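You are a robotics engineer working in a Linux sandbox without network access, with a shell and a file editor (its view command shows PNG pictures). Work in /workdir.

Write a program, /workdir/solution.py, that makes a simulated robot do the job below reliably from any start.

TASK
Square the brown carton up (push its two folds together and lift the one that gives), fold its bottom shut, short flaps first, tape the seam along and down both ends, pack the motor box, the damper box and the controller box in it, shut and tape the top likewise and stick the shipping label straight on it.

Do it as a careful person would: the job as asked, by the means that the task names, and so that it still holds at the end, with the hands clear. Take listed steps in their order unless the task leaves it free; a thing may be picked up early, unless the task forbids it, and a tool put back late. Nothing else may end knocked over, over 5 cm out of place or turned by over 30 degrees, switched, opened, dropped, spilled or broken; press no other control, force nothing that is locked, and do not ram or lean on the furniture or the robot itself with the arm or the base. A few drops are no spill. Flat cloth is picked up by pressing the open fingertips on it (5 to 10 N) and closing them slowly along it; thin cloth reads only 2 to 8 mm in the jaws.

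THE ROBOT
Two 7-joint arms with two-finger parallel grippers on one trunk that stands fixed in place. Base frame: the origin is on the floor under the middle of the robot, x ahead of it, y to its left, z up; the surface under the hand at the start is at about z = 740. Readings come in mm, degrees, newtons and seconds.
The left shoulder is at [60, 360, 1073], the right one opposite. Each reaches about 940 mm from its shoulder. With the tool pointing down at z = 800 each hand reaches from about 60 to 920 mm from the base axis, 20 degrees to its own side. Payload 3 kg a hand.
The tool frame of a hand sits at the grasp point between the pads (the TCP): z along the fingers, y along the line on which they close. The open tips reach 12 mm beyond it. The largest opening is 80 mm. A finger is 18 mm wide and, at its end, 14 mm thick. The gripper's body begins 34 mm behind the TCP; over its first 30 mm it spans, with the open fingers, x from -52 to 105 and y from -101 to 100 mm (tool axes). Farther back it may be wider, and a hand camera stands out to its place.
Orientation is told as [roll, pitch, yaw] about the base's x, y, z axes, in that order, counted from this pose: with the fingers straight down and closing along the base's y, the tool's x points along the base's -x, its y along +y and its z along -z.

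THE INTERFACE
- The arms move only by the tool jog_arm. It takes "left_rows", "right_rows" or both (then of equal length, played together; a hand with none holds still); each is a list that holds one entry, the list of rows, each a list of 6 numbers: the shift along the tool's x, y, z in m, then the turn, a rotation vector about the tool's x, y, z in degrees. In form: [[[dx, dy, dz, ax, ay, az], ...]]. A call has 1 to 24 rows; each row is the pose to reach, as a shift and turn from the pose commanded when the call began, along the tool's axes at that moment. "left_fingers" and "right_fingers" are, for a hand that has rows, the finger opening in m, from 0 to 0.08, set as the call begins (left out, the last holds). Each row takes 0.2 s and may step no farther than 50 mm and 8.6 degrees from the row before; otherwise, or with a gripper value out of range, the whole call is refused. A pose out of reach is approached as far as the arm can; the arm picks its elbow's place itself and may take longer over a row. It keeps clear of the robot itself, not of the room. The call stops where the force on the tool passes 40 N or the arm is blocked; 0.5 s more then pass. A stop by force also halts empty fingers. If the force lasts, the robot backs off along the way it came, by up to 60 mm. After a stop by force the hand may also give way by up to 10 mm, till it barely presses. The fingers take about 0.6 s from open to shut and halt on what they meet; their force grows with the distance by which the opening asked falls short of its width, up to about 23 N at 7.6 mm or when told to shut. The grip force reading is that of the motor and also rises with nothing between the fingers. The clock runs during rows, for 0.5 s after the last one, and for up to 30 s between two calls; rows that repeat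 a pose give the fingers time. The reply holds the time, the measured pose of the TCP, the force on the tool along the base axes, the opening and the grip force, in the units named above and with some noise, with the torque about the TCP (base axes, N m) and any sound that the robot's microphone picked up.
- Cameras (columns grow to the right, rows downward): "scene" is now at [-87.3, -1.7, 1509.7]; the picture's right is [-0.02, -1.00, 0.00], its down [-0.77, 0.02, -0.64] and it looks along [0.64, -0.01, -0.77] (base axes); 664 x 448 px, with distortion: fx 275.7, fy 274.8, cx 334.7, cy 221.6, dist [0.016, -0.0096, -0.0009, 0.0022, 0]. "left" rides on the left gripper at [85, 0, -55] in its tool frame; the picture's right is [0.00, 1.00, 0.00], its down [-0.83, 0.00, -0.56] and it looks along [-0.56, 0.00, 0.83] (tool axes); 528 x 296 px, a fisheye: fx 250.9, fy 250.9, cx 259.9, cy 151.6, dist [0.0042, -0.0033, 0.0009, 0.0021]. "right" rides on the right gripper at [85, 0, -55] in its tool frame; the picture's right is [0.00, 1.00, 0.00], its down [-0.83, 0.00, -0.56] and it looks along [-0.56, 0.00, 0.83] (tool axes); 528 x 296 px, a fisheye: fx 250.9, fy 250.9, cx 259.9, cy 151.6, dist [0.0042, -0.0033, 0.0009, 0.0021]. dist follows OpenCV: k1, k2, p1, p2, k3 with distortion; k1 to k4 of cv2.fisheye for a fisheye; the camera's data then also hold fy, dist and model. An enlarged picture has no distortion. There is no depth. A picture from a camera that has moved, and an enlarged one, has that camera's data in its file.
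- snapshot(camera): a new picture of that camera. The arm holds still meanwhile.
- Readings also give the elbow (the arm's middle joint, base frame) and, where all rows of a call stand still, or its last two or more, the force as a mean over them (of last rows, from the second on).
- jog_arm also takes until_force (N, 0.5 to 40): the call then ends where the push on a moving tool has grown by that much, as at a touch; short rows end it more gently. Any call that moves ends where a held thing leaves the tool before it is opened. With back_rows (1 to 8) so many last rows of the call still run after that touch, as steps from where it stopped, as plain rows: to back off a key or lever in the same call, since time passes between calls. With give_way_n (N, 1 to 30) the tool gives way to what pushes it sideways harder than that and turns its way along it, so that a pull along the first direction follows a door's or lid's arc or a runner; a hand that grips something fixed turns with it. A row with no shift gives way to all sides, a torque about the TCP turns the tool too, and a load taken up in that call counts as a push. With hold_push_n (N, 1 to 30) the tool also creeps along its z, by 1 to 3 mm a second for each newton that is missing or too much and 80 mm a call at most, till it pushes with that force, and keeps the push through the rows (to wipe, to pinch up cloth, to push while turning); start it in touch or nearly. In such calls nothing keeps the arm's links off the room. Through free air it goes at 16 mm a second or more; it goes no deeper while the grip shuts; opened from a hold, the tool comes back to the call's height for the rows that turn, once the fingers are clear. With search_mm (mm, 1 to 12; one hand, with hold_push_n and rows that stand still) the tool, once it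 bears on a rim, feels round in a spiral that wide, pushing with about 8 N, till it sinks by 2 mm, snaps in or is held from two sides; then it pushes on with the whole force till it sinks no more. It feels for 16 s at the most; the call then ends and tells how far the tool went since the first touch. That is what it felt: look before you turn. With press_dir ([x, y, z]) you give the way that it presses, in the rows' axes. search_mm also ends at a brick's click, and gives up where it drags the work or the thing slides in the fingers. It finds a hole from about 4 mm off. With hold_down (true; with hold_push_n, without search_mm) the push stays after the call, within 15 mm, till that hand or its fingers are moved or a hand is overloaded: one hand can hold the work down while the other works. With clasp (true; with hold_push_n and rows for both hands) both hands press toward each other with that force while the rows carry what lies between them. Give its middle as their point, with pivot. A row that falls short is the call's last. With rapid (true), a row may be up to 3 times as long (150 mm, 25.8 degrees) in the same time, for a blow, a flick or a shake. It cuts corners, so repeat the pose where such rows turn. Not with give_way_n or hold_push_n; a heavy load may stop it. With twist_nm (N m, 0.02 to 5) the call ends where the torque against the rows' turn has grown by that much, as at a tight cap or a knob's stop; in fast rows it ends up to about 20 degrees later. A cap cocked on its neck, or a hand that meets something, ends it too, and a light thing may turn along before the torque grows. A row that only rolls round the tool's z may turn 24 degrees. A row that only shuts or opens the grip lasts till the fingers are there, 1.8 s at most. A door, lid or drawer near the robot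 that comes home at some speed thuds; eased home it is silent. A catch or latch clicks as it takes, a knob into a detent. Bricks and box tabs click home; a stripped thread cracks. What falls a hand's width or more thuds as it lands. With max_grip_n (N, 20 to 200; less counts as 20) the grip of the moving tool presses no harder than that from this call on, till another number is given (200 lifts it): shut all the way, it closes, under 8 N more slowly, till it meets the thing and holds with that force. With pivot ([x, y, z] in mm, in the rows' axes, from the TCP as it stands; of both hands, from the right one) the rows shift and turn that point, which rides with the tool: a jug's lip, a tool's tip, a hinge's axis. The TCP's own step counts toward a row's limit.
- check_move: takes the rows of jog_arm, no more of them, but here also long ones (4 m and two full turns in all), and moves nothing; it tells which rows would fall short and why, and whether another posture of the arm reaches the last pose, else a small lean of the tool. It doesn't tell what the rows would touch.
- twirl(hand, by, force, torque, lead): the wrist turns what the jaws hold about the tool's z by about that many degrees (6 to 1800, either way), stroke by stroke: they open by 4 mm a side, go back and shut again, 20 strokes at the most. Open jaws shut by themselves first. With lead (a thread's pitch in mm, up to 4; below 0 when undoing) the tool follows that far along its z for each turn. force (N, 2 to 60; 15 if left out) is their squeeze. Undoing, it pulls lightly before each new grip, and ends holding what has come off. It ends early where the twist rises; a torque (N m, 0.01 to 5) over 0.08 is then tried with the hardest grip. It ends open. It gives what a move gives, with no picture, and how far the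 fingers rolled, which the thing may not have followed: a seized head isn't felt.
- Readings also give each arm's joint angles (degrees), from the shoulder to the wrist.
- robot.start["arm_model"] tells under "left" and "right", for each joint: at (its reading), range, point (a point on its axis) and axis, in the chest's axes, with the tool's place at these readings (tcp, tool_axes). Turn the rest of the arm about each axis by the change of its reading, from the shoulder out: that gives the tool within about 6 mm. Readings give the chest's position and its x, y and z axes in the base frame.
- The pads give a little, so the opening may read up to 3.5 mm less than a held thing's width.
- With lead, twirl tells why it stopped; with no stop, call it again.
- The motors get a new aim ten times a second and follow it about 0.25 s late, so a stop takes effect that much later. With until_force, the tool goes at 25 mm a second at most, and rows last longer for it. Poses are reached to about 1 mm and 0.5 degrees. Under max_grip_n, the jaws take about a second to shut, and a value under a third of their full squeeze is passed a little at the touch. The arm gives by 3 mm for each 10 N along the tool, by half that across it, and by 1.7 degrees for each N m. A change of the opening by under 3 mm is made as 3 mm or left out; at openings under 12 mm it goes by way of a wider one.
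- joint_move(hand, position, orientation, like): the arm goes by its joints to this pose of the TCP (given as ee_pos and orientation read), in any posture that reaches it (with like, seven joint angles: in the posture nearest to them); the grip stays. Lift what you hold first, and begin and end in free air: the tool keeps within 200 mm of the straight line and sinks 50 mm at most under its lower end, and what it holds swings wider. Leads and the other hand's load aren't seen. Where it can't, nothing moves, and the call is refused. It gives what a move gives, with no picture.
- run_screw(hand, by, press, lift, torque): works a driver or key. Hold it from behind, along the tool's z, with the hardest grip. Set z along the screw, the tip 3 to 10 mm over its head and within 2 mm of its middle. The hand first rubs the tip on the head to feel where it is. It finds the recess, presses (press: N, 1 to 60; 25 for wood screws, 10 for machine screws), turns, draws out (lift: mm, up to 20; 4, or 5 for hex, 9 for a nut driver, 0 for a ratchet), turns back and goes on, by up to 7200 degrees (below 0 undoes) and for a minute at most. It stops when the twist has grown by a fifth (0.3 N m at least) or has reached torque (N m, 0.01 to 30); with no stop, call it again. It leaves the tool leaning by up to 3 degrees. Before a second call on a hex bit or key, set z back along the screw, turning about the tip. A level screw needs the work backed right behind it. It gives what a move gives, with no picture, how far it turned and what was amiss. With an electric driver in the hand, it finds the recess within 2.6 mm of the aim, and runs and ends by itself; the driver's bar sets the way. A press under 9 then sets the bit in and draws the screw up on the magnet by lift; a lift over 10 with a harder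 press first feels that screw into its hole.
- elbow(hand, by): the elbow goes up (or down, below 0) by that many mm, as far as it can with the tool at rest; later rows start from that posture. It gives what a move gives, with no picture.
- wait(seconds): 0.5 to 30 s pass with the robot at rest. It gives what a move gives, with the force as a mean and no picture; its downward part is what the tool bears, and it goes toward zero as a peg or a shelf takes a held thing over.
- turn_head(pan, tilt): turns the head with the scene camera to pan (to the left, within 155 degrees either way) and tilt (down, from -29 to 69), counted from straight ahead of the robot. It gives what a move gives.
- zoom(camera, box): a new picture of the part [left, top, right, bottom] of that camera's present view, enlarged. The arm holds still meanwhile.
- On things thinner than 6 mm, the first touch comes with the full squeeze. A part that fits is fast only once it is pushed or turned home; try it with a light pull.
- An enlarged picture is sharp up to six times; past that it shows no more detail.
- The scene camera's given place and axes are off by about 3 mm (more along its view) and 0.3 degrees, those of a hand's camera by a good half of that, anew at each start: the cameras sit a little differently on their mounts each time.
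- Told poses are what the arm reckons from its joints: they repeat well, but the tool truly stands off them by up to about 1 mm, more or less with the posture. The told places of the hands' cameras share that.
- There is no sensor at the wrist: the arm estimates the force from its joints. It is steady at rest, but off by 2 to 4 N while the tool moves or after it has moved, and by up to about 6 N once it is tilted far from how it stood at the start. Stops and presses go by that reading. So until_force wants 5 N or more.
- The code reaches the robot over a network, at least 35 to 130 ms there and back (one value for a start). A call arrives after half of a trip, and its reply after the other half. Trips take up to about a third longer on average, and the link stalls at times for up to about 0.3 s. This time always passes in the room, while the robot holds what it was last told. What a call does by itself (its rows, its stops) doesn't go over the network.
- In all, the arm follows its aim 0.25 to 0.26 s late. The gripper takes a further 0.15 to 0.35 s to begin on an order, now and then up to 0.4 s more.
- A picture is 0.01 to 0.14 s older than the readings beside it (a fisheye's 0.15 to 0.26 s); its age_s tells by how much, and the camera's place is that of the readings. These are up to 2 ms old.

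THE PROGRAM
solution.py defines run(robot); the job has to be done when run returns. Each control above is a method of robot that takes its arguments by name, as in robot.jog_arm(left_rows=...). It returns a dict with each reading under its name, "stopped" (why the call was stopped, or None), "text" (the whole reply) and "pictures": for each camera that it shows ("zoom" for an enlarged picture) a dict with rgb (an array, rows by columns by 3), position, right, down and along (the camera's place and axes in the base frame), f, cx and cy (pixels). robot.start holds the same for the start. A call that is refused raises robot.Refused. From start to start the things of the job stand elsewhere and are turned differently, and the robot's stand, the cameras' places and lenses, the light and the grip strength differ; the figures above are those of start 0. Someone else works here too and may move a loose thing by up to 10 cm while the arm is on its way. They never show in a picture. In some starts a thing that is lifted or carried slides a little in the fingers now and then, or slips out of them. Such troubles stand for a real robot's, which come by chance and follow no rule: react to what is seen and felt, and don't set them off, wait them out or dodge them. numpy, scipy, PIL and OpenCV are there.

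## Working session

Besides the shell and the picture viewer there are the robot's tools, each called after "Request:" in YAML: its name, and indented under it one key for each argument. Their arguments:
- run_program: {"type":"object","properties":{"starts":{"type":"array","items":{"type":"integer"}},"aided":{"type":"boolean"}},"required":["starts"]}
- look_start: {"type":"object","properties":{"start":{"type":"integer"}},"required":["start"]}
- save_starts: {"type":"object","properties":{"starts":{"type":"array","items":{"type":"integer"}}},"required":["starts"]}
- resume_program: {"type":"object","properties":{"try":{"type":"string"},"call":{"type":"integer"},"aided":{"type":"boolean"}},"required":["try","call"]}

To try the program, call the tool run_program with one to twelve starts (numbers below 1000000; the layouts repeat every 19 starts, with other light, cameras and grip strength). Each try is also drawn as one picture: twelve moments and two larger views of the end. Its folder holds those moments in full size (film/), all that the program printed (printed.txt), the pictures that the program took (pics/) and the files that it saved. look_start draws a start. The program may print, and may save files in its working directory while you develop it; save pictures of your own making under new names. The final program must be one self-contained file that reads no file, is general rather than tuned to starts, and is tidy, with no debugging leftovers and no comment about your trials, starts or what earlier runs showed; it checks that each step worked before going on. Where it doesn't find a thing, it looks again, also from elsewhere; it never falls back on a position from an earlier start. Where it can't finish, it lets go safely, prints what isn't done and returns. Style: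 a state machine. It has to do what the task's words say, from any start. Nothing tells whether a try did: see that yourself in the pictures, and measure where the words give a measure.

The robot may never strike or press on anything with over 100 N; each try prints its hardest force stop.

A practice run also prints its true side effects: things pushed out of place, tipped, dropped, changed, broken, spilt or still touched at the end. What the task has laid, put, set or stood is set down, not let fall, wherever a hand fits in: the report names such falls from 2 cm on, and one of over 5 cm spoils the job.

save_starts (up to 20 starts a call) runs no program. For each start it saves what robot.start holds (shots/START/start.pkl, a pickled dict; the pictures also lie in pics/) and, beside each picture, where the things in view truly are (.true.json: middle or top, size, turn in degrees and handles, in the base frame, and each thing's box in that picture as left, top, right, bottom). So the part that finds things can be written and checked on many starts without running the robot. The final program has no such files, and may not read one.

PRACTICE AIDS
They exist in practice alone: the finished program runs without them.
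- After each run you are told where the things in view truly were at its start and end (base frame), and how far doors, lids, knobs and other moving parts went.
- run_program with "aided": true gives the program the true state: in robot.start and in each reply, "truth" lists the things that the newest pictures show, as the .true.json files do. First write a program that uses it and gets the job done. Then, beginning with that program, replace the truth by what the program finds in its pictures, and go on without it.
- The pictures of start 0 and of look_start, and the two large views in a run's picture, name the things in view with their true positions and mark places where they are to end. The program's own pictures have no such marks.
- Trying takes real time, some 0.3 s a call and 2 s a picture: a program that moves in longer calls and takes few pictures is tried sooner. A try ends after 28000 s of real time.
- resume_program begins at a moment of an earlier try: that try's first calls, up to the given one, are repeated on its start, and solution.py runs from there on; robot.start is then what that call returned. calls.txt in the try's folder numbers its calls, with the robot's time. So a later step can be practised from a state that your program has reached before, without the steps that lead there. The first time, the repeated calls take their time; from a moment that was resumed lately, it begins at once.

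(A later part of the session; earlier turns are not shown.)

```bash
cd /workdir && cat src/g_eyes*
```

```text
# ---------------------------------------------------------------- seeing

CAMERA_PLACE = np.array([85.0, 0, -55])
CAMERA_AXES = np.array([[0, 1, 0], [-0.827, 0, -0.562], [-0.562, 0, 0.827]])
CARTON, TAPE, GUN, LABEL = "carton", "tape", "tape gun", "shipping label"

# Hue, its tolerance and least strength, counted from the colour of the table.
TINTS = {CARTON: (-58, 11, 0.24), TAPE: (-60, 9, 0.6), GUN: (-8, 13, 0.5), "motor box": (133, 22, 0.25),
         "damper box": (-80, 10, 0.48), "controller box": (-143, 22, 0.33)}


class Lost(Trouble):
    """A thing is not where it was looked for."""


class View:
    """A picture without distortion, and where it was taken from."""

    def __init__(self, picture, table_tint=None):
        self.origin = np.array(picture["position"])
        self.axes = np.array([picture["right"], picture["down"], picture["along"]])
        self.f, self.centre = picture["f"], np.array([picture["cx"], picture["cy"]])
        levels = np.log(cv2.GaussianBlur(picture["rgb"].astype(np.float32), (0, 0), 0.8) + 4)
        self.light = levels[..., 1]
        self.pixels = np.dstack(np.indices(self.light.shape)[::-1])
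        tint = levels[..., [0, 2]] - levels[..., [1]]
        self.table_tint = self.find_table_tint(tint) if table_tint is None else table_tint
        red, blue = np.moveaxis(tint - self.table_tint, 2, 0)
        self.hue, self.strength = np.degrees(np.arctan2(blue, red)), np.hypot(red, blue)

    def find_table_tint(self, tint):
        """Of the greys at table height the table's is the bluest."""
        greys = tint[self.within((400, 800), (-600, 200)) & (np.abs(tint).max(2) < 0.3)]
        if len(greys) < 500:
            raise Lost("the table is not in view")
        blueness = greys[:, 1] - greys[:, 0]
        return np.median(greys[np.abs(blueness - np.percentile(blueness, 75)) < 0.04], axis=0)

    def project(self, points):
        rays = (points - self.origin) @ self.axes.T
        return rays[..., :2] / np.maximum(rays[..., 2:], 5) * self.f + self.centre

    def lift(self, pixels, up=0):
        """The points at a height over the table that pixels show."""
        rays = (pixels - self.centre) / self.f @ self.axes[:2] + self.axes[2]
        return self.origin + rays * (TABLE + up - self.origin[2]) / np.minimum(rays[..., 2:], -1e-3)

    def within(self, xs, ys, up=0):
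        x, y, _ = np.moveaxis(self.lift(self.pixels, up), 2, 0)
        return (x > xs[0]) & (x < xs[1]) & (y > ys[0]) & (y < ys[1])

    def scale(self, point):
        return self.f / ((point - self.origin) @ self.axes[2])

    def cover(self, solids):
        """The pixels that some convex solids would cover."""
        mask = np.zeros(self.light.shape, np.uint8)
        for solid in solids:
            cv2.fillConvexPoly(mask, cv2.convexHull((self.project(solid) * 16).astype(np.int32)), 1, shift=4)
        return mask

    def tinted(self, name):
        hue, tolerance, strength = TINTS[name]
        return (np.abs(wrap(self.hue - hue)) < tolerance) & (self.strength > strength)

    def table(self):
        return self.strength < 0.05

    def white(self):
        return (self.strength < 0.22) & (self.light > np.percentile(self.light[self.table()], 60) + 0.25)

    def clue(self, name, where=True, convex=False):
        """For each pixel: 1 where it shows the thing, -1 where it does not, 0 where it may hide it."""
        if name == LABEL:
            return np.where(closed(self.white() & where, 5), 1, -1).astype(np.float32)
        own, plain = self.tinted(name), self.strength < TINTS[name][2]
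        own &= where
        if convex or name in BOX_SIZES:
            own = filled(own & largest_patch(closed(opened(own, 2), self.f // 25)))
            plain |= self.tinted(CARTON)
        return np.where(own, 1, np.where(plain, -1, 0)).astype(np.float32)


def closed(mask, size):
    return cv2.morphologyEx(mask.astype(np.uint8), cv2.MORPH_CLOSE, np.ones((int(size),) * 2)) > 0


def opened(mask, size):
    return cv2.morphologyEx(mask.astype(np.uint8), cv2.MORPH_OPEN, np.ones((int(size),) * 2)) > 0


def largest_patch(mask):
    _, patches, stats, _ = cv2.connectedComponentsWithStats(mask.astype(np.uint8), connectivity=4)
    return patches == 1 + stats[1:, cv2.CC_STAT_AREA].argmax() if len(stats) > 1 else mask


def filled(mask):
    hull = np.zeros(mask.shape, np.uint8)
    if mask.any():
        cv2.fillConvexPoly(hull, cv2.convexHull(cv2.findNonZero(mask.astype(np.uint8))), 1)
    return hull > 0


class Fit:
    """Matches a thing's outline to the clues in some views."""

    def __init__(self, name, views, clues=None):
        self.name, self.views = name, views
        self.clues = [cv2.GaussianBlur(clue, (0, 0), 1.2) for clue in clues or [view.clue(name) for view in views]]

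    def score(self, thing):
        solids = thing.solids()
        return sum(float(cv2.multiply(clue, view.cover(solids), dtype=cv2.CV_32F).sum())
                   for view, clue in zip(self.views, self.clues))

    def improve(self, thing, steps, halvings):
        """Pattern search over some of a thing's fields."""
        best = self.score(thing)
        for scale in 0.5 ** np.arange(halvings + 1):
            for _ in range(12):
                before = best
                for (name, step), sign in product(steps.items(), (1, -1)):
                    trial = replace(thing, **{name: getattr(thing, name) + sign * step * scale})
                    score = self.score(trial)
                    if score > best + 2 * step * scale:
                        thing, best = trial, score
                if best == before:
                    break
        return thing

    def best(self, guesses, steps, halvings):
        rough = [self.improve(guess, steps, 1) for guess in guesses]
        return self.improve(max(rough, key=self.score), steps, halvings)

    def match(self, thing):
        """The share of the telling pixels in and near the outline that agree with it, in the worst view."""
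        shares = []
        for view, clue in zip(self.views, self.clues):
            cover = view.cover(thing.solids())
            near = cv2.dilate(cover, np.ones((3, 3)), iterations=int(np.sqrt(cover.sum()) / 12)) > cover
            inside = clue[cover > 0]
            agreed, against = (inside > 0.3).sum(), (inside < -0.3).sum() + (clue[near] > 0.3).sum()
            shares.append(agreed / max(agreed + against, 0.3 * cover.sum(), 1))
        return min(shares)

    def checked(self, thing, least):
        if self.match(thing) < least:
            raise Lost(f"the {self.name} is not to be seen")
        return thing


def density(view, mask, size):
    """The share of a mask in a square of some size on the table, round each pixel."""
    return cv2.blur(mask.astype(np.float32), (int(size * view.scale(np.array([600, -150, TABLE]))),) * 2)


def peak(view, values, up):
    return view.lift(view.pixels.reshape(-1, 2)[values.argmax()], up)[:2]


def see_bench(view):
    table = opened(view.table() & ~view.white() & view.within((200, 1100), (-800, 500)), 3)
    table &= largest_patch(closed(table | opened(view.tinted(CARTON), 9), 7))
    x, y, _ = view.lift(view.pixels[table]).T
    front, left = np.percentile(x, 0.3) - 2, np.percentile(y, 99.7) + 4
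    white = opened(view.white(), 3)
    border = white & ~np.roll(white, -1, axis=0) & np.roll(view.table() & ~white, -4, axis=0)
    foot = view.lift(view.pixels[border & view.within((front + 300, front + 600), (left - 780, left - 220))])
    if len(foot) < 50:
        raise Lost("the leaflet is not to be seen")
    lines = [(yaw, depth) for yaw in np.arange(-15, 15.5, 1) for depth in (foot @ heading(yaw))[::5]]
    yaw, depth = max(lines, key=lambda line: (np.abs(foot @ heading(line[0]) - line[1]) < 4).sum())
    ends = np.percentile(foot[np.abs(foot @ heading(yaw) - depth) < 5] @ heading(yaw + 90), (1, 99))
    middle = depth * heading(yaw) + ends.mean() * heading(yaw + 90)
    return Bench(front, left, Block(*middle[:2], yaw, 0, max(420, 830 - np.ptp(ends)), 265))


def on_bench(view, bench, up):
    return view.within((bench.front - 40, bench.front + 560), (bench.left - 980, bench.left + 110), up)


def spot(name, view, bench):
    """Find the gun, the label or a box anywhere on the table."""
    clue = view.clue(name, on_bench(view, bench, 30))
    if name == LABEL:
        dark = view.light < np.median(view.light[view.table()]) - 0.4
        place = peak(view, density(view, clue > 0, 65) ** 2 * density(view, dark & view.table(), 150), 75)
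        guesses = [Label(*place, yaw) for yaw in (140, 180, 220)]
    elif name == GUN:
        place = peak(view, density(view, clue > 0, 65), 55)
        guesses = [Gun(*(place - along * heading(yaw)[:2]), yaw) for yaw in range(-60, 61, 30) for along in (36, -89)]
    else:
        place = peak(view, density(view, clue > 0, 70), 25)
        guesses = [Block(*place, yaw, *BOX_SIZES[name]) for yaw in (0, 45, 90, 135)]
    fit = Fit(name, [view], [clue])
    return fit.checked(fit.best(guesses, dict(x=8, y=8, yaw=10), 3), 0.5)


def see(name, view, expected):
    """Measure the gun, the label or a box from near by."""
    near = view.within((expected.x - 200, expected.x + 200), (expected.y - 110, expected.y + 110), 40)
    fit = Fit(name, [view], [view.clue(name, near)])
    guesses = [replace(expected, yaw=expected.yaw + angle) for angle in (0, -15, 15)]
    return fit.checked(fit.best(guesses, dict(x=4, y=4, yaw=4), 4), 0.75)


def spot_carton(view, bench, expected):
    """Find the carton anywhere on the table, in one of some expected shapes."""
    card = opened(view.tinted(CARTON) & ~view.tinted(TAPE), 3)
    patch = largest_patch(card & on_bench(view, bench, 0))
    if patch.sum() < 500:
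        raise Lost("the carton is not to be seen")
    guesses = []
    for carton, angle in product(expected, (0, -30, 30)):
        carton = replace(carton, yaw=carton.yaw + angle)
        outline = carton.blocks()[0]
        shift = view.lift(view.pixels[patch].mean(0), outline.height / 2) - outline.at()
        guesses.append(carton.moved(shift))
    fit = Fit(CARTON, [view], [view.clue(CARTON, convex=expected[-1].sealed)])
    return fit.checked(fit.best(guesses, dict(x=16, y=16, yaw=8), 3), 0.7)


def see_carton(views, expected):
    """Measure the carton from two sides; it should be much like one of those expected."""
    fit = Fit(CARTON, views, [view.clue(CARTON, convex=expected[-1].sealed) for view in views])
    steps = dict(x=6, y=6, yaw=3)
    carton = fit.best(expected, steps, 1)
    if carton.shear > 2 and carton.stance != ON_END:
        steps["shear"] = 4
    if carton.stance in (BOTTOM_UP, UPRIGHT) and not carton.sealed:
        steps.update(left=8, right=8)
        for flap in ("left", "right", "near", "far"):
            carton = max((replace(carton, **{flap: getattr(carton, flap) + change}) for change in range(-90, 91, 15)),
                         key=lambda trial: fit.score(trial) - 5 * abs(getattr(trial, flap) - getattr(carton, flap)))
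    return fit.checked(fit.improve(carton, steps, 4), 0.85)


def see_tape(views, carton):
    """Whether tape covers the seam and the near end: each stretch is redder than the card beside it."""
    def redness(view, along, across, up):
        patch = view.cover([carton.spread(grid(along, across, carton.rim + np.array(up)))]) > 0
        return np.median(view.strength[patch] * cos(view.hue[patch])) if patch.any() else np.nan

    def taped(view, along, up):
        bare = np.mean([redness(view, along, across, up) for across in ((36, 60), (-60, -36))])
        return redness(view, along, (-8, 8), up) > bare + 0.08

    seam = all(any(taped(view, (along, along + 20), (2,)) for view in views) for along in range(-100, 100, 20))
    return seam and all(taped(views[0], (-LONG / 2 - CARD,), up) for up in ((-10, -22), (-22, -34)))


def see_label(views, carton):
    """Measure the label on top of the carton, if it is there."""
    tops = [view.cover(carton.part(0, 0, LONG + 10, SHORT + 20, 0, carton.rim).solids()) > 0 for view in views]
    fit = Fit(LABEL, views, [np.where(filled(opened(view.white() & top, 3)), 1, -1).astype(np.float32)
                             for view, top in zip(views, tops)])
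    label = fit.improve(stuck_label(carton), dict(x=8, y=8, yaw=4), 4)
    return label if fit.match(label) > 0.6 else None


def see_packed(name, view, carton):
    """How much of a box's colour shows in the carton's mouth, in square mm."""
    mouth = view.cover(carton.part(0, 0, LONG, SHORT, 0, carton.rim).solids()) > 0
    return float(opened(view.tinted(name) & mouth, 3).sum() / view.scale(carton.at(up=50)) ** 2)


class Eyes:
    """Takes enlarged pictures of places in the room."""

    def __init__(self, robot, arms):
        self.robot, self.arms = robot, arms
        self.cameras = robot.start["pictures"]
        self.table_tints = {}
        self.scene_error = np.zeros(3)

    def close_up(self, name, point, radius):
        camera = self.cameras[name]
        if name in HANDS:
            origin, axes = self.arms.pose(name)
            ray = CAMERA_AXES @ (axes.T @ (point - origin) - CAMERA_PLACE)
            pixel = unit(ray[:2]) * np.arccos(unit(ray)[2])
            reach = radius / np.linalg.norm(ray)
        else:
            ray = np.array([camera["right"], camera["down"], camera["along"]]) @ (point - camera["position"])
            pixel, reach = ray[:2] / ray[2], radius / ray[2]
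        corners = camera["f"] * (pixel + [[-reach], [reach]]) + (camera["cx"], camera["cy"])
        box = np.clip(corners, 0, np.array(camera["rgb"].shape[1::-1]) - 1)
        picture = self.robot.zoom(camera=name, box=box.astype(int).ravel().tolist())["pictures"]["zoom"]
        view = View(picture, self.table_tints.get(name))
        self.table_tints[name] = view.table_tint
        if name == "scene":
            view.origin -= self.scene_error
        return view

    def overview(self):
        return self.close_up("scene", np.array([620, -180, TABLE]), 450)
```

```bash
cd /workdir && sed -n 1,360p src/h_job.py
```

```text
# ---------------------------------------------------------------- the job

STEPS = ["square the carton", "fold the bottom shut", "tape the bottom", "turn the carton upright",
         *[f"pack the {name}" for name in BOX_SIZES], "fold the top shut", "tape the top", "stick the label on"]
TRIES = 8


class Job:
    """The state machine. Each state is a method that ends with a look at the work; what is seen picks the next."""

    def __init__(self, robot):
        self.robot = robot
        self.arms = Arms(robot)
        self.eyes = Eyes(robot, self.arms)
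        self.bench = None
        self.carton = Carton(0, 0, -95, LYING, 2)
        self.outcome = None
        self.things, self.views = {}, []
        self.squaring_site = self.folding_site = self.taping_site = self.gun_home = None
        self.put_back = None
        self.done = set()

    def run(self, state):
        visits = Counter()
        while state and visits[state, len(self.done)] < TRIES:
            visits[state, len(self.done)] += 1
            try:
                state()
                state = self.next_state()
            except (Trouble, self.robot.Refused) as trouble:
                print(f"{state.__name__}: {trouble}")
                if isinstance(trouble, Slip):
                    self.put_back = None
                self.let_go()
                state = self.survey
        self.let_go()
        missing = [step for step in STEPS if step not in self.done]
        print("Not done: " + ", ".join(missing) if missing else "All done.")

    def next_state(self):
        carton = self.carton
        if "tape the top" in self.done:
            if "stick the label on" in self.done:
                return None
            return self.rub_label if see_label(self.views, carton) else self.lay_label
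        if self.boxes_in(self.needed_room()):
            return self.clear_table
        if carton.stance == LYING:
            if abs(carton.shear - 90) < 14:
                self.done.add("square the carton")
                return self.stand_carton
            return self.square if self.can_square() else self.slide_carton
        if carton.stance == UPRIGHT:
            self.done.add("turn the carton upright")
            if self.loose_boxes():
                return self.spread_flaps if max(carton.left, carton.right) > -28 else self.pack
        elif "tape the bottom" in self.done:
            return self.roll_over
        if min(carton.near, carton.far) < 60:
            if min(carton.left, carton.right) < -22:
                return self.raise_flaps
            return self.fold_short_flaps if self.stands_at(self.folding_site) else self.turn_for_short_flaps
        if min(carton.left, carton.right) < 32:
            return self.fold_long_flaps if self.stands_at(self.taping_site) else self.turn_for_long_flaps
        self.done.add("fold the top shut" if carton.stance == UPRIGHT else "fold the bottom shut")
        return self.tape

    def stands_at(self, site):
        return self.carton.offset(site) < 18 and abs(self.carton.yaw - site.yaw) < 5

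    def can_square(self):
        things = self.obstacles(*BOX_SIZES)
        return squaring_plan(self.carton).rating(things) > min(20, squaring_plan(self.squaring_site).rating(things) - 8)

    def loose_boxes(self):
        return [name for name in BOX_SIZES if f"pack the {name}" not in self.done]

    def boxes_in(self, room):
        return [name for name in BOX_SIZES if name in self.things and self.things[name].distance(room) < 12]

    def needed_room(self):
        return self.squaring_room() if self.carton.stance == LYING else self.working_room()

    def working_room(self):
        """The room near the table that taping, turning over and packing will take."""
        points = np.vstack([working_plan(self.taping_site).points(), hand_points(gun_grip(self.gun_home), 50)])
        return points[points[:, 2] < TABLE + 70]

    def squaring_room(self):
        """The room near the table that sliding the flat carton, squaring it and standing it up will take."""
        carton = self.carton
        site = carton if carton.shear > 20 or self.can_square() else self.squaring_site
        standing = replace(site, stance=BOTTOM_UP, shear=90)
        points = [standing.toward(self.folding_site, share).points() for share in (0, 0.5, 1)]
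        points += [carton.toward(site, share).points() for share in (0, 0.33, 0.67)]
        if "square the carton" in self.done or abs(carton.shear - 90) < 14:
            points += [hand_points(lifting_pose(carton, back)) for back in (0, 50)]
        else:
            points.append(squaring_plan(site).points())
        points = np.vstack(points)
        return points[points[:, 2] < TABLE + 70]

    def obstacles(self, *without):
        return [self.bench] + [thing for name, thing in self.things.items() if name not in without]

    # ------------------------------------------------------------ getting there and away

    def safe_height(self):
        top = max(carton.blocks()[0].height for carton in self.shapes()[:2])
        return TABLE + max(260, top + 90)

    def overheads(self, hand, pose):
        """Poses at a safe height over another, drawn in towards the shoulder more and more."""
        high = shifted(pose, Z * max(0, self.safe_height() - hand_points(pose)[:, 2].min()))
        inward = heading(bearing(SHOULDER[hand] - pose[0]))
        options = [shifted(high, inward * way) for way in range(0, 260, 25)]
        return [option for option in options
                if Plan([(hand, option)], margin=80).rating([self.bench], 10) > 10] or options

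    def approach(self, hand, pose, then=None):
        self.arms.travel(hand, self.overheads(hand, pose)[::2], then or pose)

    def innermost_first(self, point):
        """The order in which the hands can take up places on either side of a point."""
        return sorted(HANDS, key=lambda hand: SIDE[hand] * (self.arms.aim[hand][0] - point)[1])

    def approach_both(self, pose_of, first, then):
        for hand in self.innermost_first(self.carton.at()):
            self.approach(hand, pose_of(self.carton, hand, *first), pose_of(self.carton, hand, *then))

    def rise(self, *hands):
        """Lift hands out of the work."""
        ways = {}
        for hand in hands:
            pose, top = self.arms.aim[hand], self.overheads(hand, self.arms.aim[hand])[0]
            ways[hand] = [shifted(pose, Z * (top[0] - pose[0])[2] * 0.6), top]
        self.arms.glide(**ways)

    def let_go(self):
        """Put back what is held, open the hands and take them to rest."""
        def withdraw(hand):
            fingers = self.arms.aim[hand][1][:, 2]
            self.arms.grip(hand, min(80, self.arms.width(hand) + 20))
            if fingers[2] > -0.7:
                self.arms.shift(hand, -50 * fingers, step=15)
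            self.rise(hand)

        steps = [self.put_back] if self.put_back else []
        self.put_back = None
        steps += [lambda hand=hand: withdraw(hand) for hand in HANDS
                  if self.arms.aim[hand][0][2] < self.safe_height() - 1]
        steps += [lambda hand=hand: self.arms.rest(hand) for hand in HANDS]
        for step in steps:
            try:
                step()
            except (Trouble, self.robot.Refused) as trouble:
                print(f"letting go: {trouble}")

    # ------------------------------------------------------------ looking

    def view(self, hand, point, distance, azimuths):
        """Bring a hand's camera over a point, as near to the first of some sides as suits the arm."""
        def pose(azimuth, pull, sink):
            inward = heading(bearing(SHOULDER[hand] - point))
            return viewing_pose(point + pull * inward, distance - sink, azimuth)

        (azimuth, pull, sink), _ = choose(
            list(product(azimuths, (0, 60, 120), (0, 60))), lambda option: Plan([(hand, pose(*option))]), [self.bench],
            lambda option: 0.25 * abs(option[0] - azimuths[0]) + 0.2 * (option[1] + option[2]))
        self.arms.travel(hand, [pose(azimuth + SIDE[hand] * more, pull, sink) for more in (0, 15, 30)])

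    def overviews(self):
        """Views of the table: the scene camera's and, as long as more are wanted, the hands'."""
        self.arms.rest(*HANDS)
        yield self.eyes.overview()
        for hand, ahead, across in (("left", 200, 180), ("right", 250, 600), ("right", 200, 300)):
            point = np.array([self.bench.front + ahead, self.bench.left - across, TABLE])
            self.view(hand, point, 520, [SIDE[hand] * side for side in (100, 130, 160)])
            picture = self.eyes.close_up(hand, point, 420)
            self.arms.rest(hand)
            yield picture

    def look_round(self):
        """Find the carton and the loose things, wherever they are."""
        wanted = [CARTON, GUN, LABEL] + self.loose_boxes()
        for picture in self.overviews():
            self.bench = self.bench or see_bench(picture)
            for name in list(wanted):
                try:
                    if name == CARTON:
                        self.carton, self.outcome = spot_carton(picture, self.bench, self.shapes()), None
                    else:
                        self.things[name] = spot(name, picture, self.bench)
                    wanted.remove(name)
                except Lost:
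                    pass
            if not wanted:
                return
        self.things = {name: thing for name, thing in self.things.items() if name not in wanted}
        if CARTON in wanted or self.taping_site is None:
            raise Lost("not to be found: " + ", ".join(wanted))

    def found(self, name):
        if name not in self.things:
            raise Lost(f"the {name} is not to be found")
        return self.things[name]

    def shapes(self):
        """What the carton may be like: as the work in hand is to leave it, or as it was last seen."""
        shapes = [self.outcome, self.carton] if self.outcome else [self.carton]
        if self.carton.stance == LYING:
            shapes += [replace(self.carton, shear=shear) for shear in (2, 25, 45, 65, 88) if shear != self.carton.shear]
        return shapes

    def look_at_carton(self):
        """Measure the carton with both hand cameras."""
        outline = self.shapes()[0].blocks()[0]
        middle = outline.at(up=outline.height / 2)
        for hand in self.innermost_first(middle):
            self.view(hand, middle, 440, [SIDE[hand] * side for side in (100, 115, 130, 145, 85)])
        self.views = [self.eyes.close_up(hand, middle, 240) for hand in HANDS]
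        self.carton, self.outcome = see_carton(self.views, self.shapes()), None

    def look_down_at(self, hand, name, pose):
        """Measure a thing from above the pose that is to take it."""
        hover = shifted(pose, 150 * Z)
        self.approach(hand, hover, pose)
        self.arms.move(hand, hover, grip=80)
        expected = self.things[name]
        picture = self.eyes.close_up(hand, expected.at(up=40), 190 if name == GUN else 110)
        self.things[name] = seen = see(name, picture, expected)
        if seen.offset(expected) > 20 or abs(seen.yaw - expected.yaw) > 15:
            raise Trouble(f"the {name} has moved")
        return seen

    # ------------------------------------------------------------ boxes

    def take_box(self, hand, name, box, hold):
        self.things[name] = box
        box = self.look_down_at(hand, name, box_grip(box, *hold))
        grip = box_grip(box, *hold)
        self.arms.move(hand, shifted(grip, 40 * Z), grip=jaw_opening(box))
        self.arms.move(hand, grip, step=8, mode=WARY)
        if abs(self.arms.grip(hand, 0) - box.width) > 7:
            raise Trouble(f"the {name} is not in the hand")
        return grip

    def release_box(self, hand, box):
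        self.arms.grip(hand, box.width + 13)
        self.arms.shift(hand, 20 * Z, step=8)

    def park(self, names, room):
        """Move one of some boxes out of the room that is needed now, to where it is handy later."""
        best = []
        for name in names:
            box, things = self.things[name], self.obstacles(name) + [self.carton]
            for hand in HANDS:
                (_, turned), rating = choose(box_grips(box), lambda grip: taking_plan(hand, grip[0], box), things)
                best.append((min(rating, 25), hand == "right", name, hand, turned))
        best.sort(key=lambda entry: entry[:2], reverse=True)
        if best[0][0] < 8:
            return self.nudge(best[0][2], room)
        ways = [(name, hand, box) for rating, _, name, hand, box in best if rating >= 8 and name == best[0][2]]
        later = np.vstack([room, self.working_room()])
        demands = (later, 25, True), (later, 10, True), (later, 10, False), (room, 10, False)
        for demand, (name, hand, box) in product(demands, ways):
            spot = self.free_spot(name, hand, box, *demand)
            if spot:
                return self.carry(name, hand, box, spot)
        raise Trouble(f"there is no free place for the {name}")

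    def free_spot(self, name, hand, box, room, least, handy):
        bench, things = self.bench, self.obstacles(name) + [self.carton]
        packing = packing_carton(self.taping_site), self.obstacles(name)
        others = [self.things[other] for other in BOX_SIZES if other in self.things and other != name]
        spots = [replace(box, x=x, y=y, yaw=yaw) for x in bench.front + np.arange(40, 420, 15)
                 for y in bench.left - np.arange(30, 880, 15) for yaw in range(-135, 181, 45)
                 if hand == "right" or y > -150]
        spots.sort(key=lambda spot: spot.offset(box) + 0.2 * abs(wrap(spot.yaw - box.yaw)))
        for spot in spots:
            outline = spot.points()
            if (bench.holds(spot) and spot.distance(room) > 22 and clearance(outline, others) > 30
                    and clearance(outline, things) > 14
                    and taking_plan(hand, box_grip(spot), spot).rating(things, least) > least
                    and (not handy or packing_grip(name, spot, *packing)[1] > min(least, 18))):
                return spot
        return None

    def carry(self, name, hand, box, spot):
        self.arms.rest(OTHER[hand])
        grip, goal = self.take_box(hand, name, box, ()), box_grip(spot)
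        self.put_back = lambda: self.arms.move(hand, shifted(grip, 70 * Z), grip, step=15)
        lifted = shifted(grip, 70 * Z)
        way = swinging(hand, lifted, shifted(goal, 70 * Z), grip)
        self.arms.move(hand, lifted, *way, shifted(goal, 12 * Z), step=25)
        self.arms.move(hand, goal, step=4)
        self.put_back = None
        self.release_box(hand, spot)
        self.things[name] = spot
        self.rise(hand)

    def nudge(self, name, room):
        """Push a box that the jaws cannot get at away from what hems it in, once no other box is in the way."""
        arms, things = self.arms, self.obstacles(*BOX_SIZES) + [self.carton]
        hand, hold, start, goal = choose_raking(self.things[name], self.bench, things)
        lane = np.vstack([hand_points(raking_pose(box, *hold), RAKE) for box in (start, goal)]
                         + [start.toward(goal, share).points() for share in (0.5, 1)])
        others = [other for other in self.boxes_in(lane) if other != name]
        if others:
            return self.park(others, np.vstack([room, lane]))
        arms.rest(OTHER[hand])
        error = self.look_down_at(hand, name, raking_pose(start, *hold)).at() - start.at()
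        start, goal = start.moved(error), goal.moved(error)
        arms.move(hand, raking_pose(start, *hold, 4, 60), grip=RAKE)
        arms.move(hand, raking_pose(start, *hold, 4), step=8, mode=WARY)
        arms.move(hand, raking_pose(goal, *hold), step=6, mode=WARY)
        self.things[name] = replace(self.things[name], x=goal.x, y=goal.y)
        arms.move(hand, raking_pose(goal, *hold, 5), raking_pose(goal, *hold, 5, 40), step=10)
        self.rise(hand)

    # ------------------------------------------------------------ states

    def survey(self):
        """Find everything anew. The first time, true the scene camera by the hands' and share out the table."""
        self.look_round()
        rough = self.carton
        self.look_at_carton()
        if self.taping_site is None:
            self.eyes.scene_error += np.clip(rough.at(SHORT / 2) - self.carton.at(SHORT / 2), -20, 20)
            carton, self.bench = self.carton, None
            self.look_round()
            self.carton, self.gun_home = carton, self.things[GUN]
            self.squaring_site, self.folding_site, self.taping_site = choose_sites(
                carton, self.bench, self.obstacles(*BOX_SIZES))

    def clear_table(self):
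        room = self.needed_room()
        self.park(self.boxes_in(room), room)

    def slide_carton(self):
        """Bring the flat carton to where both hands can get at its folds; one hand only if the other cannot reach."""
        arms, carton, site, things = self.arms, self.carton, self.squaring_site, self.obstacles()
        way = [carton.toward(site, share) for share in (0, 0.33, 0.67, 1)]
        holds = {"left": choose_pressing("left", way, things, [(-75, -25), (-40, -40), (-60, -90), (0, -90)]),
                 "right": choose_pressing("right", way, things, [(215, -25), (185, 25)])}
        if min(rating for _, rating in holds.values()) < 8:
            way = [carton.moved(share * (site.at(SHORT / 2) - carton.at(SHORT / 2))) for share in (0, 0.4, 0.8)]
            holds = {"right": choose_pressing("right", way, things, [(75, -25), (120, -25)])}
            arms.rest("left")

        def pressing(*keys):
            return {hand: [pressing_pose(place, *hold, up) for place, up in keys] for hand, (hold, _) in holds.items()}

        for hand in self.innermost_first(carton.at(SHORT / 2)):
            if hand in holds:
                self.approach(hand, *pressing((carton, 0))[hand])
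        arms.glide(**pressing((carton, 80), (carton, 12)), grip=0)
        arms.glide(**pressing((carton, -5)), step=4)
```

```bash
cd /workdir && sed -n 361,700p src/h_job.py; cat dev/build.py dev/ed.py dev/x_hold.py dev/log.py
```

```text
        self.outcome = way[-1]
        arms.glide(**pressing(*[(place, -5) for place in way[1:]]), step=10, swing=2.5)
        arms.glide(**pressing((way[-1], 15)), step=6)
        self.rise(*holds)
        self.look_at_carton()

    def square(self):
        """Push the two folds together, lift the one that gives and swing it past square."""
        arms, carton, start = self.arms, self.carton, self.carton.shear

        def raising(*keys):
            return [raising_pose(carton, *key) for key in keys]

        poses = {"left": backing_pose(carton, start, 10), "right": raising_pose(carton, start, -14)}
        for hand in self.innermost_first(carton.at(SHORT / 2)):
            self.approach(hand, poses[hand])
        arms.glide(left=[backing_pose(carton, start, 10, up) for up in (100, 25)],
                   right=raising((start, -14, 100), (start, -14, 25)), grip=80)
        arms.glide(left=[backing_pose(carton, start, 10)], right=raising((start, -14)), step=5, mode=WARY)
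        arms.move("left", backing_pose(carton, start), step=5)
        if start < 8:
            self.break_folds()
        else:
            arms.move("right", *raising((start, -14, -4), (start, 2, -4)), step=5)
        keys = [(shear, 120 / shear) for shear in (20, 32, 45, 60, 70, 76) if shear > (start if start > 8 else 40)]
        if keys:
            arms.glide(left=[backing_pose(carton, shear) for shear, _ in keys], right=raising(*keys), step=7)
        arms.press("right", 22, *[arms.aim["right"]] * 20)
        self.outcome = replace(carton, shear=85)
        arms.move("left", *[backing_pose(carton, *key) for key in ((90, 12, 20), (90, 60, 110), (45, 190, 260))])
        for force, shears in ((22, (max(start, 76), 84, 92, 100)), (10, (100, 105, 110, 115, 120, 125))):
            poses = raising(*[(shear,) for shear in shears])
            arms.press("right", force, *[shifted(pose, arms.aim["right"][0] - poses[0][0]) for pose in poses], step=7)
        arms.move("right", *raising((135,)), step=4)
        self.robot.wait(seconds=8)
        arms.move("right", *raising((120, 0, 4), (105, 0, 6), (90, -3, 8), (80, -8, 25)), step=8)
        self.rise("right")
        self.look_at_carton()

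    def break_folds(self):
        """Squeeze the flat carton and lift its right fold; the push eases if the walls part."""
        arms, carton = self.arms, self.carton

        def push(*keys, step):
            arms.move("right", *[raising_pose(carton, *key) for key in keys], step=step)
            return arms.force("right") @ carton.e

        for up in (0, -1.5, 1.5):
            if push((2, -14, up), (2, 22, up), step=4) > 12:
                if push((6, 22, up), (10, 19, up), (15, 15), (20, 11), (30, 8), step=6) < 16:
                    return
                push((15, 15), (2, 15, up), step=8)
            push((2, -14, up), step=6)
        raise Trouble("neither fold gives")

    def stand_carton(self):
        """Lift the squared carton by a flap and stand it bottom up."""
        arms, carton, site = self.arms, self.carton, self.folding_site
        way = choose_tipping(carton, site, self.obstacles())
        arms.rest("right")
        self.approach("left", lifting_pose(carton, 60), lifting_pose(carton))
        arms.move("left", lifting_pose(carton, 60), grip=36)
        arms.move("left", lifting_pose(carton), step=12, mode=WARY)
        self.pinch()
        self.outcome = replace(site, shear=carton.shear)
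        arms.move("left", *way[:-1], step=18, swing=5)
        arms.move("left", way[-1], step=4)
        self.unpinch()
        self.look_at_carton()

    def pinch(self):
        if not 0.8 < self.arms.grip("left", 0) < 8:
            raise Trouble("the flap is not in the hand")

    def unpinch(self):
        self.arms.grip("left", 30)
        self.arms.shift("left", -45 * self.arms.aim["left"][1][:, 2], step=15)
        self.rise("left")

    def turn_carton(self, site):
        """Slide the open carton to a site by its left flap."""
        carton = self.carton
        self.outcome = goal = carton.toward(site, 1)
        self.arms.rest("right")
        self.approach("left", pinching_pose(carton, 50))
        self.arms.move("left", pinching_pose(carton, 50), grip=44)
        self.arms.move("left", pinching_pose(carton), step=12, mode=WARY)
        self.pinch()
        self.arms.move("left", *[pinching_pose(carton.toward(goal, share)) for share in np.linspace(0, 1, 6)[1:]],
                       step=8, swing=3)
        self.unpinch()
        self.look_at_carton()

    def turn_for_short_flaps(self):
        self.turn_carton(self.folding_site)

    def turn_for_long_flaps(self):
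        self.turn_carton(self.taping_site)

    def fold_short_flaps(self):
        """Fold both short flaps well past flat, so that they stay down."""
        arms, carton = self.arms, self.carton
        self.outcome = replace(carton, near=86, far=86)
        self.approach_both(short_flap_pose, (0, 110, 15, 25), (60, 60))
        arms.move_both(short_flap_pose, carton, (0, 110, 15, 25), (0, 60, 15, 15), grip=80, step=25)
        arms.move_both(short_flap_pose, carton, (0, 60), (20, 60), (40, 60), (60, 60), (80, 60), (90, 57, 20),
                       (100, 52, 25), (105, 40, 20), (115, 32), (135, 30, 10), (150, 30, 8), (161, 30, 5), step=5.5)
        self.robot.wait(seconds=4)
        arms.move_both(short_flap_pose, carton, (135, 30, 10), (120, 30), (90, 30), (45, 45), (0, 80, 15, 20), step=10)
        self.rise(*HANDS)
        self.look_at_carton()

    def swing_long_flaps(self, goal, rest):
        """Push both long flaps in to an angle, from which they spring back to another."""
        arms, carton = self.arms, self.carton
        start = min(carton.left, carton.right, 0) - 22
        self.outcome = replace(carton, left=rest, right=rest)
        self.approach_both(long_flap_pose, (start, 105), (goal,))
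        arms.move_both(long_flap_pose, carton, (start, 105), (start,), grip=60, step=20)
        arms.move_both(long_flap_pose, carton, *[(angle,) for angle in np.linspace(start, goal, 9)[1:]], step=5.5)
        self.robot.wait(seconds=3)
        back = rest - 15
        arms.move_both(long_flap_pose, carton, *[(angle,) for angle in np.linspace(goal, back, 4)[1:]],
                       (back - 10, 100), step=10)
        self.rise(*HANDS)
        self.look_at_carton()

    def fold_long_flaps(self):
        self.swing_long_flaps(86, 50)

    def raise_flaps(self):
        self.swing_long_flaps(13, -8)

    def tape(self):
        """Tape the upper seam, unless it is seen to be taped."""
        if not self.is_taped():
            self.use_gun()
            self.look_at_carton()
            if not self.is_taped():
                raise Trouble("the tape has gaps")
        if self.carton.stance == UPRIGHT:
            self.carton = replace(self.carton, left=90, right=90, sealed=True)
        self.done.add("tape the top" if self.carton.stance == UPRIGHT else "tape the bottom")

    def is_taped(self):
        carton = self.carton
        if min(carton.left, carton.right) < 72:
            return False
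        self.arms.rest(*HANDS)
        return see_tape([self.eyes.close_up("scene", carton.at(up=carton.rim), 170)] + self.views, carton)

    def use_gun(self):
        """Hold the long flaps down, fetch the gun, lay the tape and put the gun back."""
        arms, carton = self.arms, self.carton
        gun = self.look_down_at("right", GUN, gun_grip(self.found(GUN)))
        grip = gun_grip(gun)
        self.approach("left", seam_holding_pose(carton, 70), seam_holding_pose(carton, 0))
        arms.move("left", seam_holding_pose(carton, 75), grip=78)
        arms.move("left", seam_holding_pose(carton, -4), step=6)
        arms.move("right", shifted(grip, 45 * Z), grip=46)
        arms.move("right", grip, step=10, mode=WARY)
        if not 17 < arms.grip("right", 0) < 27:
            raise Trouble("the tape gun is not in the hand")
        self.put_back = lambda: self.lay_gun(grip)
        beside = shifted(taping_pose(carton, 560 - carton.x, 45), -130 * carton.n)
        arms.move("right", shifted(grip, 70 * Z), shifted(grip, 190 * Z + min(0, 560 - grip[0][0]) * X), beside,
                  taping_pose(carton, 150, 35), step=25, swing=5)
        self.lay_tape()
        arms.move("left", side_holding_pose(carton, 30), side_holding_pose(carton, 120, 60), step=20)
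        self.put_back = None
        self.lay_gun(grip)
        self.rise(*HANDS)

    def lay_tape(self):
        """Run the roller up the far end, along the seam and down the near end. Tape that takes is heard to rip."""
        arms, carton, longer = self.arms, self.carton, 0

        def roll(*keys, **how):
            arms.heard.clear()
            arms.move("right", *[taping_pose(carton, *key, longer=longer) for key in keys], **how)
            return arms.heard["rip"]

        for along in (117.5, 113, 108):
            roll((137, 0), (137, -48), step=20)
            if roll((along, -48), (along, -4), step=4.5):
                break
        else:
            raise Trouble("the tape does not take")
        self.outcome = replace(carton, left=90, right=90, near=90, far=90)
        roll((118, 6), (114, 10), (104, 10), step=3)
        longer = arms.bear_down("right", 9) + 2
        roll((55, 8), step=5)
        arms.move("left", seam_holding_pose(carton, 30), side_holding_pose(carton, 60, 56),
                  side_holding_pose(carton, 20), grip=60)
        arms.move("left", side_holding_pose(carton, -5), step=4)
        roll((0, 7, 24), (-70, 6, 50), (-112, 6.5, 50), step=6, swing=3)
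        roll((-121, 6.5, 50), (-126, 2, 50), (-127, -6, 50), (-122, -10, 50), step=3)
        for along in (-116, -111):
            if roll((along, -14, 50), (along, -48, 50), step=4):
                break
            roll((-127, -48, 50), (-127, -10, 50), step=8)
        roll((-150, -48, 50), (-170, -20, 40), (-170, 60, 25), step=8)

    def lay_gun(self, grip):
        self.arms.shift("right", 60 * Z, step=20)
        self.arms.move("right", shifted(grip, 220 * Z), shifted(grip, 20 * Z), step=30, swing=5)
        self.arms.move("right", shifted(grip, Z / 2), step=5)
        self.arms.grip("right", 50)
        self.arms.shift("right", 50 * Z, step=20)

    def roll_over(self):
        """Clasp the carton and roll it a quarter turn away, twice, so that it stands on its bottom."""
        arms, carton = self.arms, self.carton
        site = rolled_site(self.taping_site, ON_END if carton.stance == BOTTOM_UP else UPRIGHT)
        goal, flaps = carton.toward(site, 1), 90 if site.stance == ON_END else 0

        def rolling(start, hand, roll, *key):
            return clasping_pose(start.toward(goal, min(1, roll / 45)), hand, roll, *key)

        self.approach_both(rolling, (0, 0, 50), (0, 0, 0))
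        arms.move_both(rolling, carton, (0, 100, 50), (0, 0, 15), grip=50 if carton.stance == BOTTOM_UP else 70)
        arms.move_both(rolling, carton, (0, 0, -4), step=4)
        self.outcome = replace(site, left=flaps, right=flaps, near=flaps, far=flaps)
        arms.move_both(rolling, carton, *[(roll, 10, -4) for roll in range(0, 91, 10)], step=10, swing=4)
        arms.move_both(rolling, carton, (90, -0.5, -4), (90, -0.5, 12), step=3.5)
        arms.move_both(rolling, carton, (90, 20, 50))
        self.rise(*HANDS)
        self.look_at_carton()

    def spread_flaps(self):
        """Bend the long flaps outward, to make room for the hand."""
        arms, carton = self.arms, self.carton
        self.outcome = replace(carton, left=-39, right=-39)
        self.approach_both(spreading_pose, (0, 110, 14), (40, 58))
        arms.move_both(spreading_pose, carton, (0, 110, 14), (0, 60, 14), grip=60, step=20)
        arms.move_both(spreading_pose, carton, (20, 60), (40, 58), (60, 55), (80, 55), step=6)
        arms.move_both(spreading_pose, carton, (50, 58), (20, 62), (10, 100, 5), step=15)
        self.rise(*HANDS)
        self.look_at_carton()

    def pack(self):
        """Put the next box into the carton."""
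        name = self.loose_boxes()[0]
        arms, carton, berth = self.arms, self.carton, BERTHS[name]
        box, rating = packing_grip(name, self.found(name), carton, self.obstacles(name))
        if rating < 3:
            return self.park([name], self.working_room())
        arms.rest("left")
        grip = self.take_box("right", name, box, berth.hold)
        way = packing_way(name, self.things[name], carton)
        over, goal = way[-1], box_grip(packed_box(carton, name), *berth.hold)
        aside = shifted(goal, berth.sidestep * carton.n)
        way_in = [shifted(over, -60 * Z), shifted(aside, 70 * Z)]
        self.put_back = lambda: arms.move("right", way[0], grip, step=15)
        arms.move("right", *way, step=30)
        self.put_back = None
        arms.move("right", *way_in, step=15)
        arms.move("right", shifted(aside, 35 * Z), shifted(goal, 20 * Z), goal, step=6)
        self.release_box("right", box)
        arms.move("right", *way_in[::-1], over, step=14)
        if see_packed(name, self.eyes.close_up("right", carton.at(up=50), 130), carton) < 300:
            raise Trouble(f"the {name} is not in the carton")
        del self.things[name]
        self.done.add(f"pack the {name}")
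        self.rise("right")
        self.look_at_carton()

    def lay_label(self):
        """Peel the label off its feeder, lay one end down and let go once the left hand presses on that."""
        arms, carton = self.arms, self.carton
        pinch = choose_pinch(self.found(LABEL), self.obstacles(LABEL) + [carton])
        target = stuck_label(carton)
        arms.rest("left")
        label = self.look_down_at("right", LABEL, peeling_pose(self.things[LABEL], pinch, 48, 4))

        def peeling(*keys):
            return [peeling_pose(label, pinch, *key) for key in keys]

        def laying(*keys):
            return [laying_pose(target, pinch, *key) for key in keys]

        def dabbing(*keys):
            return [dabbing_pose(target, *key) for key in keys]

        arms.move("right", *peeling((90, 20)), grip=30)
        arms.move("right", *peeling((75, 4), (48, 4), (19 + 31 * cos(pinch.pitch), 31 * sin(pinch.pitch))), step=6)
        arms.grip("right", 0)
        arms.move("right", *peeling((38, 45), (45, 80), (70, 130)), step=8)
        self.rise("right")
        arms.travel("right", laying((61, 190), (100, 220)), *laying((88, 42)))
        self.approach("left", *dabbing((-170, 150, 60), (-42, 0, 0)))
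        arms.move("left", *dabbing((-130, 80, 50)), grip=16)
        arms.move("right", *laying((58, 108)), step=15)
        arms.move("right", *laying((58, 88), (70, 66), (88, 42)), step=4)
        arms.move("left", *dabbing((-60, 10, 20), (-42, 0, 10)), step=15)
        arms.move("left", *dabbing((-42, 0, -3)), step=3)
        arms.grip("right", 30)
        arms.move("right", *laying((112, 38), (135, 45)), step=4)
        arms.shift("right", 60 * Z, 120 * Z - 160 * target.n - 80 * target.e)
        arms.move("left", *dabbing((-42, 0, 12)), step=4)
        self.rise("left")
        self.look_at_carton()

    def rub_label(self):
        """Press the label on all over."""
        arms, label = self.arms, see_label(self.views, self.carton)
        arms.rest("right")
        self.approach("left", dabbing_pose(label, -40, 0, 0))
        arms.move("left", dabbing_pose(label, -40, 0, 25), grip=0)
        for along in (-40, 0, 40):
            arms.move("left", *[dabbing_pose(label, along, across, up)
                                for across in (0, 26, -26) for up in (12, 3, 0, -2.5, -2.5, 12)], step=15)
        self.rise("left")
        self.look_at_carton()
        label = see_label(self.views, self.carton)
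        if label is None:
            raise Trouble("the label has come off")
        if abs(label.yaw - self.carton.yaw) > 5:
            print("The label is askew.")
        self.done.add("stick the label on")


def run(robot):
    job = Job(robot)
    job.run(job.survey)
"""python dev/build.py [final | aided | blind] [try call]  -> solution.py"""
import sys,glob,re
mode=sys.argv[1]
src=''.join(open(f).read() for f in sorted(glob.glob('/workdir/src/*.py')))
if mode!='final':
    res='None'
    extra=[a for a in sys.argv if a.endswith('.py')][1:]; sys.argv=[a for a in sys.argv if a not in extra]
    if len(sys.argv)>3:
        run=glob.glob(f'/workdir/runs/{sys.argv[2]}*')[0]
        for l in open(run+'/states.txt'):
            k,rest=l.split(' ',1)
            if k==sys.argv[3]: res=repr((int(k),rest.strip()))
        assert res!='None'
    src+=f'\nMODE={mode!r}\nRESUME={res}\n'+open('/workdir/dev/patch.py').read()
    for f in extra: src+=open(f).read()
open('/workdir/solution.py','w').write(src)
def sub(p,a,b):
    s=open(p).read(); assert s.count(a)==1,(p,a,s.count(a)); open(p,'w').write(s.replace(a,b))
def cut(p,a,b,new):
    s=open(p).read(); i=s.index(a); j=s.index(b,i) if b else len(s); open(p,'w').write(s[:i]+new+s[j:])
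A,B,C,D,E,F,G,J=['/workdir/src/'+n+'.py' for n in 'a_geometry b_kinematics c_things d_poses e_arms f_plans g_eyes h_job'.split()]

_glide=Arms.glide; SHUT={}
def glide(s,*a,**k):
    hs=[h for h in HANDS if h in k]
    if k.get('grip') is not None:
        for h in hs: SHUT[h]=k['grip']==0
    _glide(s,*a,**k)
    fr=[f.name for f in traceback.extract_stack()]
    for h in hs:
        if (SHUT.get(h) and not(h=='left' and ('tape' in fr or 'rub_label' in fr or 'lay_label' in fr)) and not {'turn_carton','nudge'}&set(fr)) or 'lay_label' in fr and h=='right' and s.aim[h][0][2]<900:
            s.robot.snapshot(camera=h); p,R=s.pose(h); T=s.robot.truth
            c=[(np.linalg.norm(np.array(t['centre'])-p),n,t) for n,t in T.items() if t['n']==s.robot.n and n in('red tape gun','shipping label',*BOX_SIZES)]
            if c and min(c)[0]<130:
                _,n,t=min(c); s.robot.log.write(f"      held {n[:8]} {(R.T@(np.array(t['centre'])-p)).round().astype(int).tolist()} yaw {t['yaw']} tilt {t['tilt']} c {t['centre']} z {t['foot_top_z']}"+(f" h {(R.T@(np.array(t['handles'][0])-p)).round().astype(int).tolist()}" if 'handles' in t else '')+'\n')
Arms.glide=glide; MAX_TROUBLE=3
"""python dev/log.py run [from_call [to_call]] [-q] [-a]"""
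import sys,glob,re
a=[x for x in sys.argv[1:] if x[0]!='-']; run=sorted(glob.glob(f'/workdir/runs/{a[0]}*'))[0]; lo=int(a[1]) if len(a)>1 else 0; hi=int(a[2]) if len(a)>2 else 1e9; n=0; skip=False
for l in open(run+'/moves.txt'):
    l=l.rstrip(); m=re.match(r'(\d+) ',l)
    if m: n=int(m[1])
    if l.startswith('=='): n=int(l.split()[-1])
    if not lo<=n<=hi: continue
    if l.startswith('      true'):
        if skip: continue
    else: skip='-a' not in sys.argv and 'FAILED' not in l and (l.startswith(('    spot ','    see_bench')) or l.startswith('    see ') and prev.startswith('    spot ')); prev=l
    if skip: continue
    if '-s' in sys.argv and m and '!!' not in l and 'REFUSED' not in l: continue
    if '-q' not in sys.argv: l=re.sub(r' q\[[^]]*\]','',l)
    l=re.sub(r'^(\d+) [\d.]+ (jo[gi]) ',lambda m:m[1]+(' J ' if m[2]=='joi' else ' '),l).replace(' (the readings are from after the stop); the commanded pose is now the measured one','')
    print(l[:260])
```

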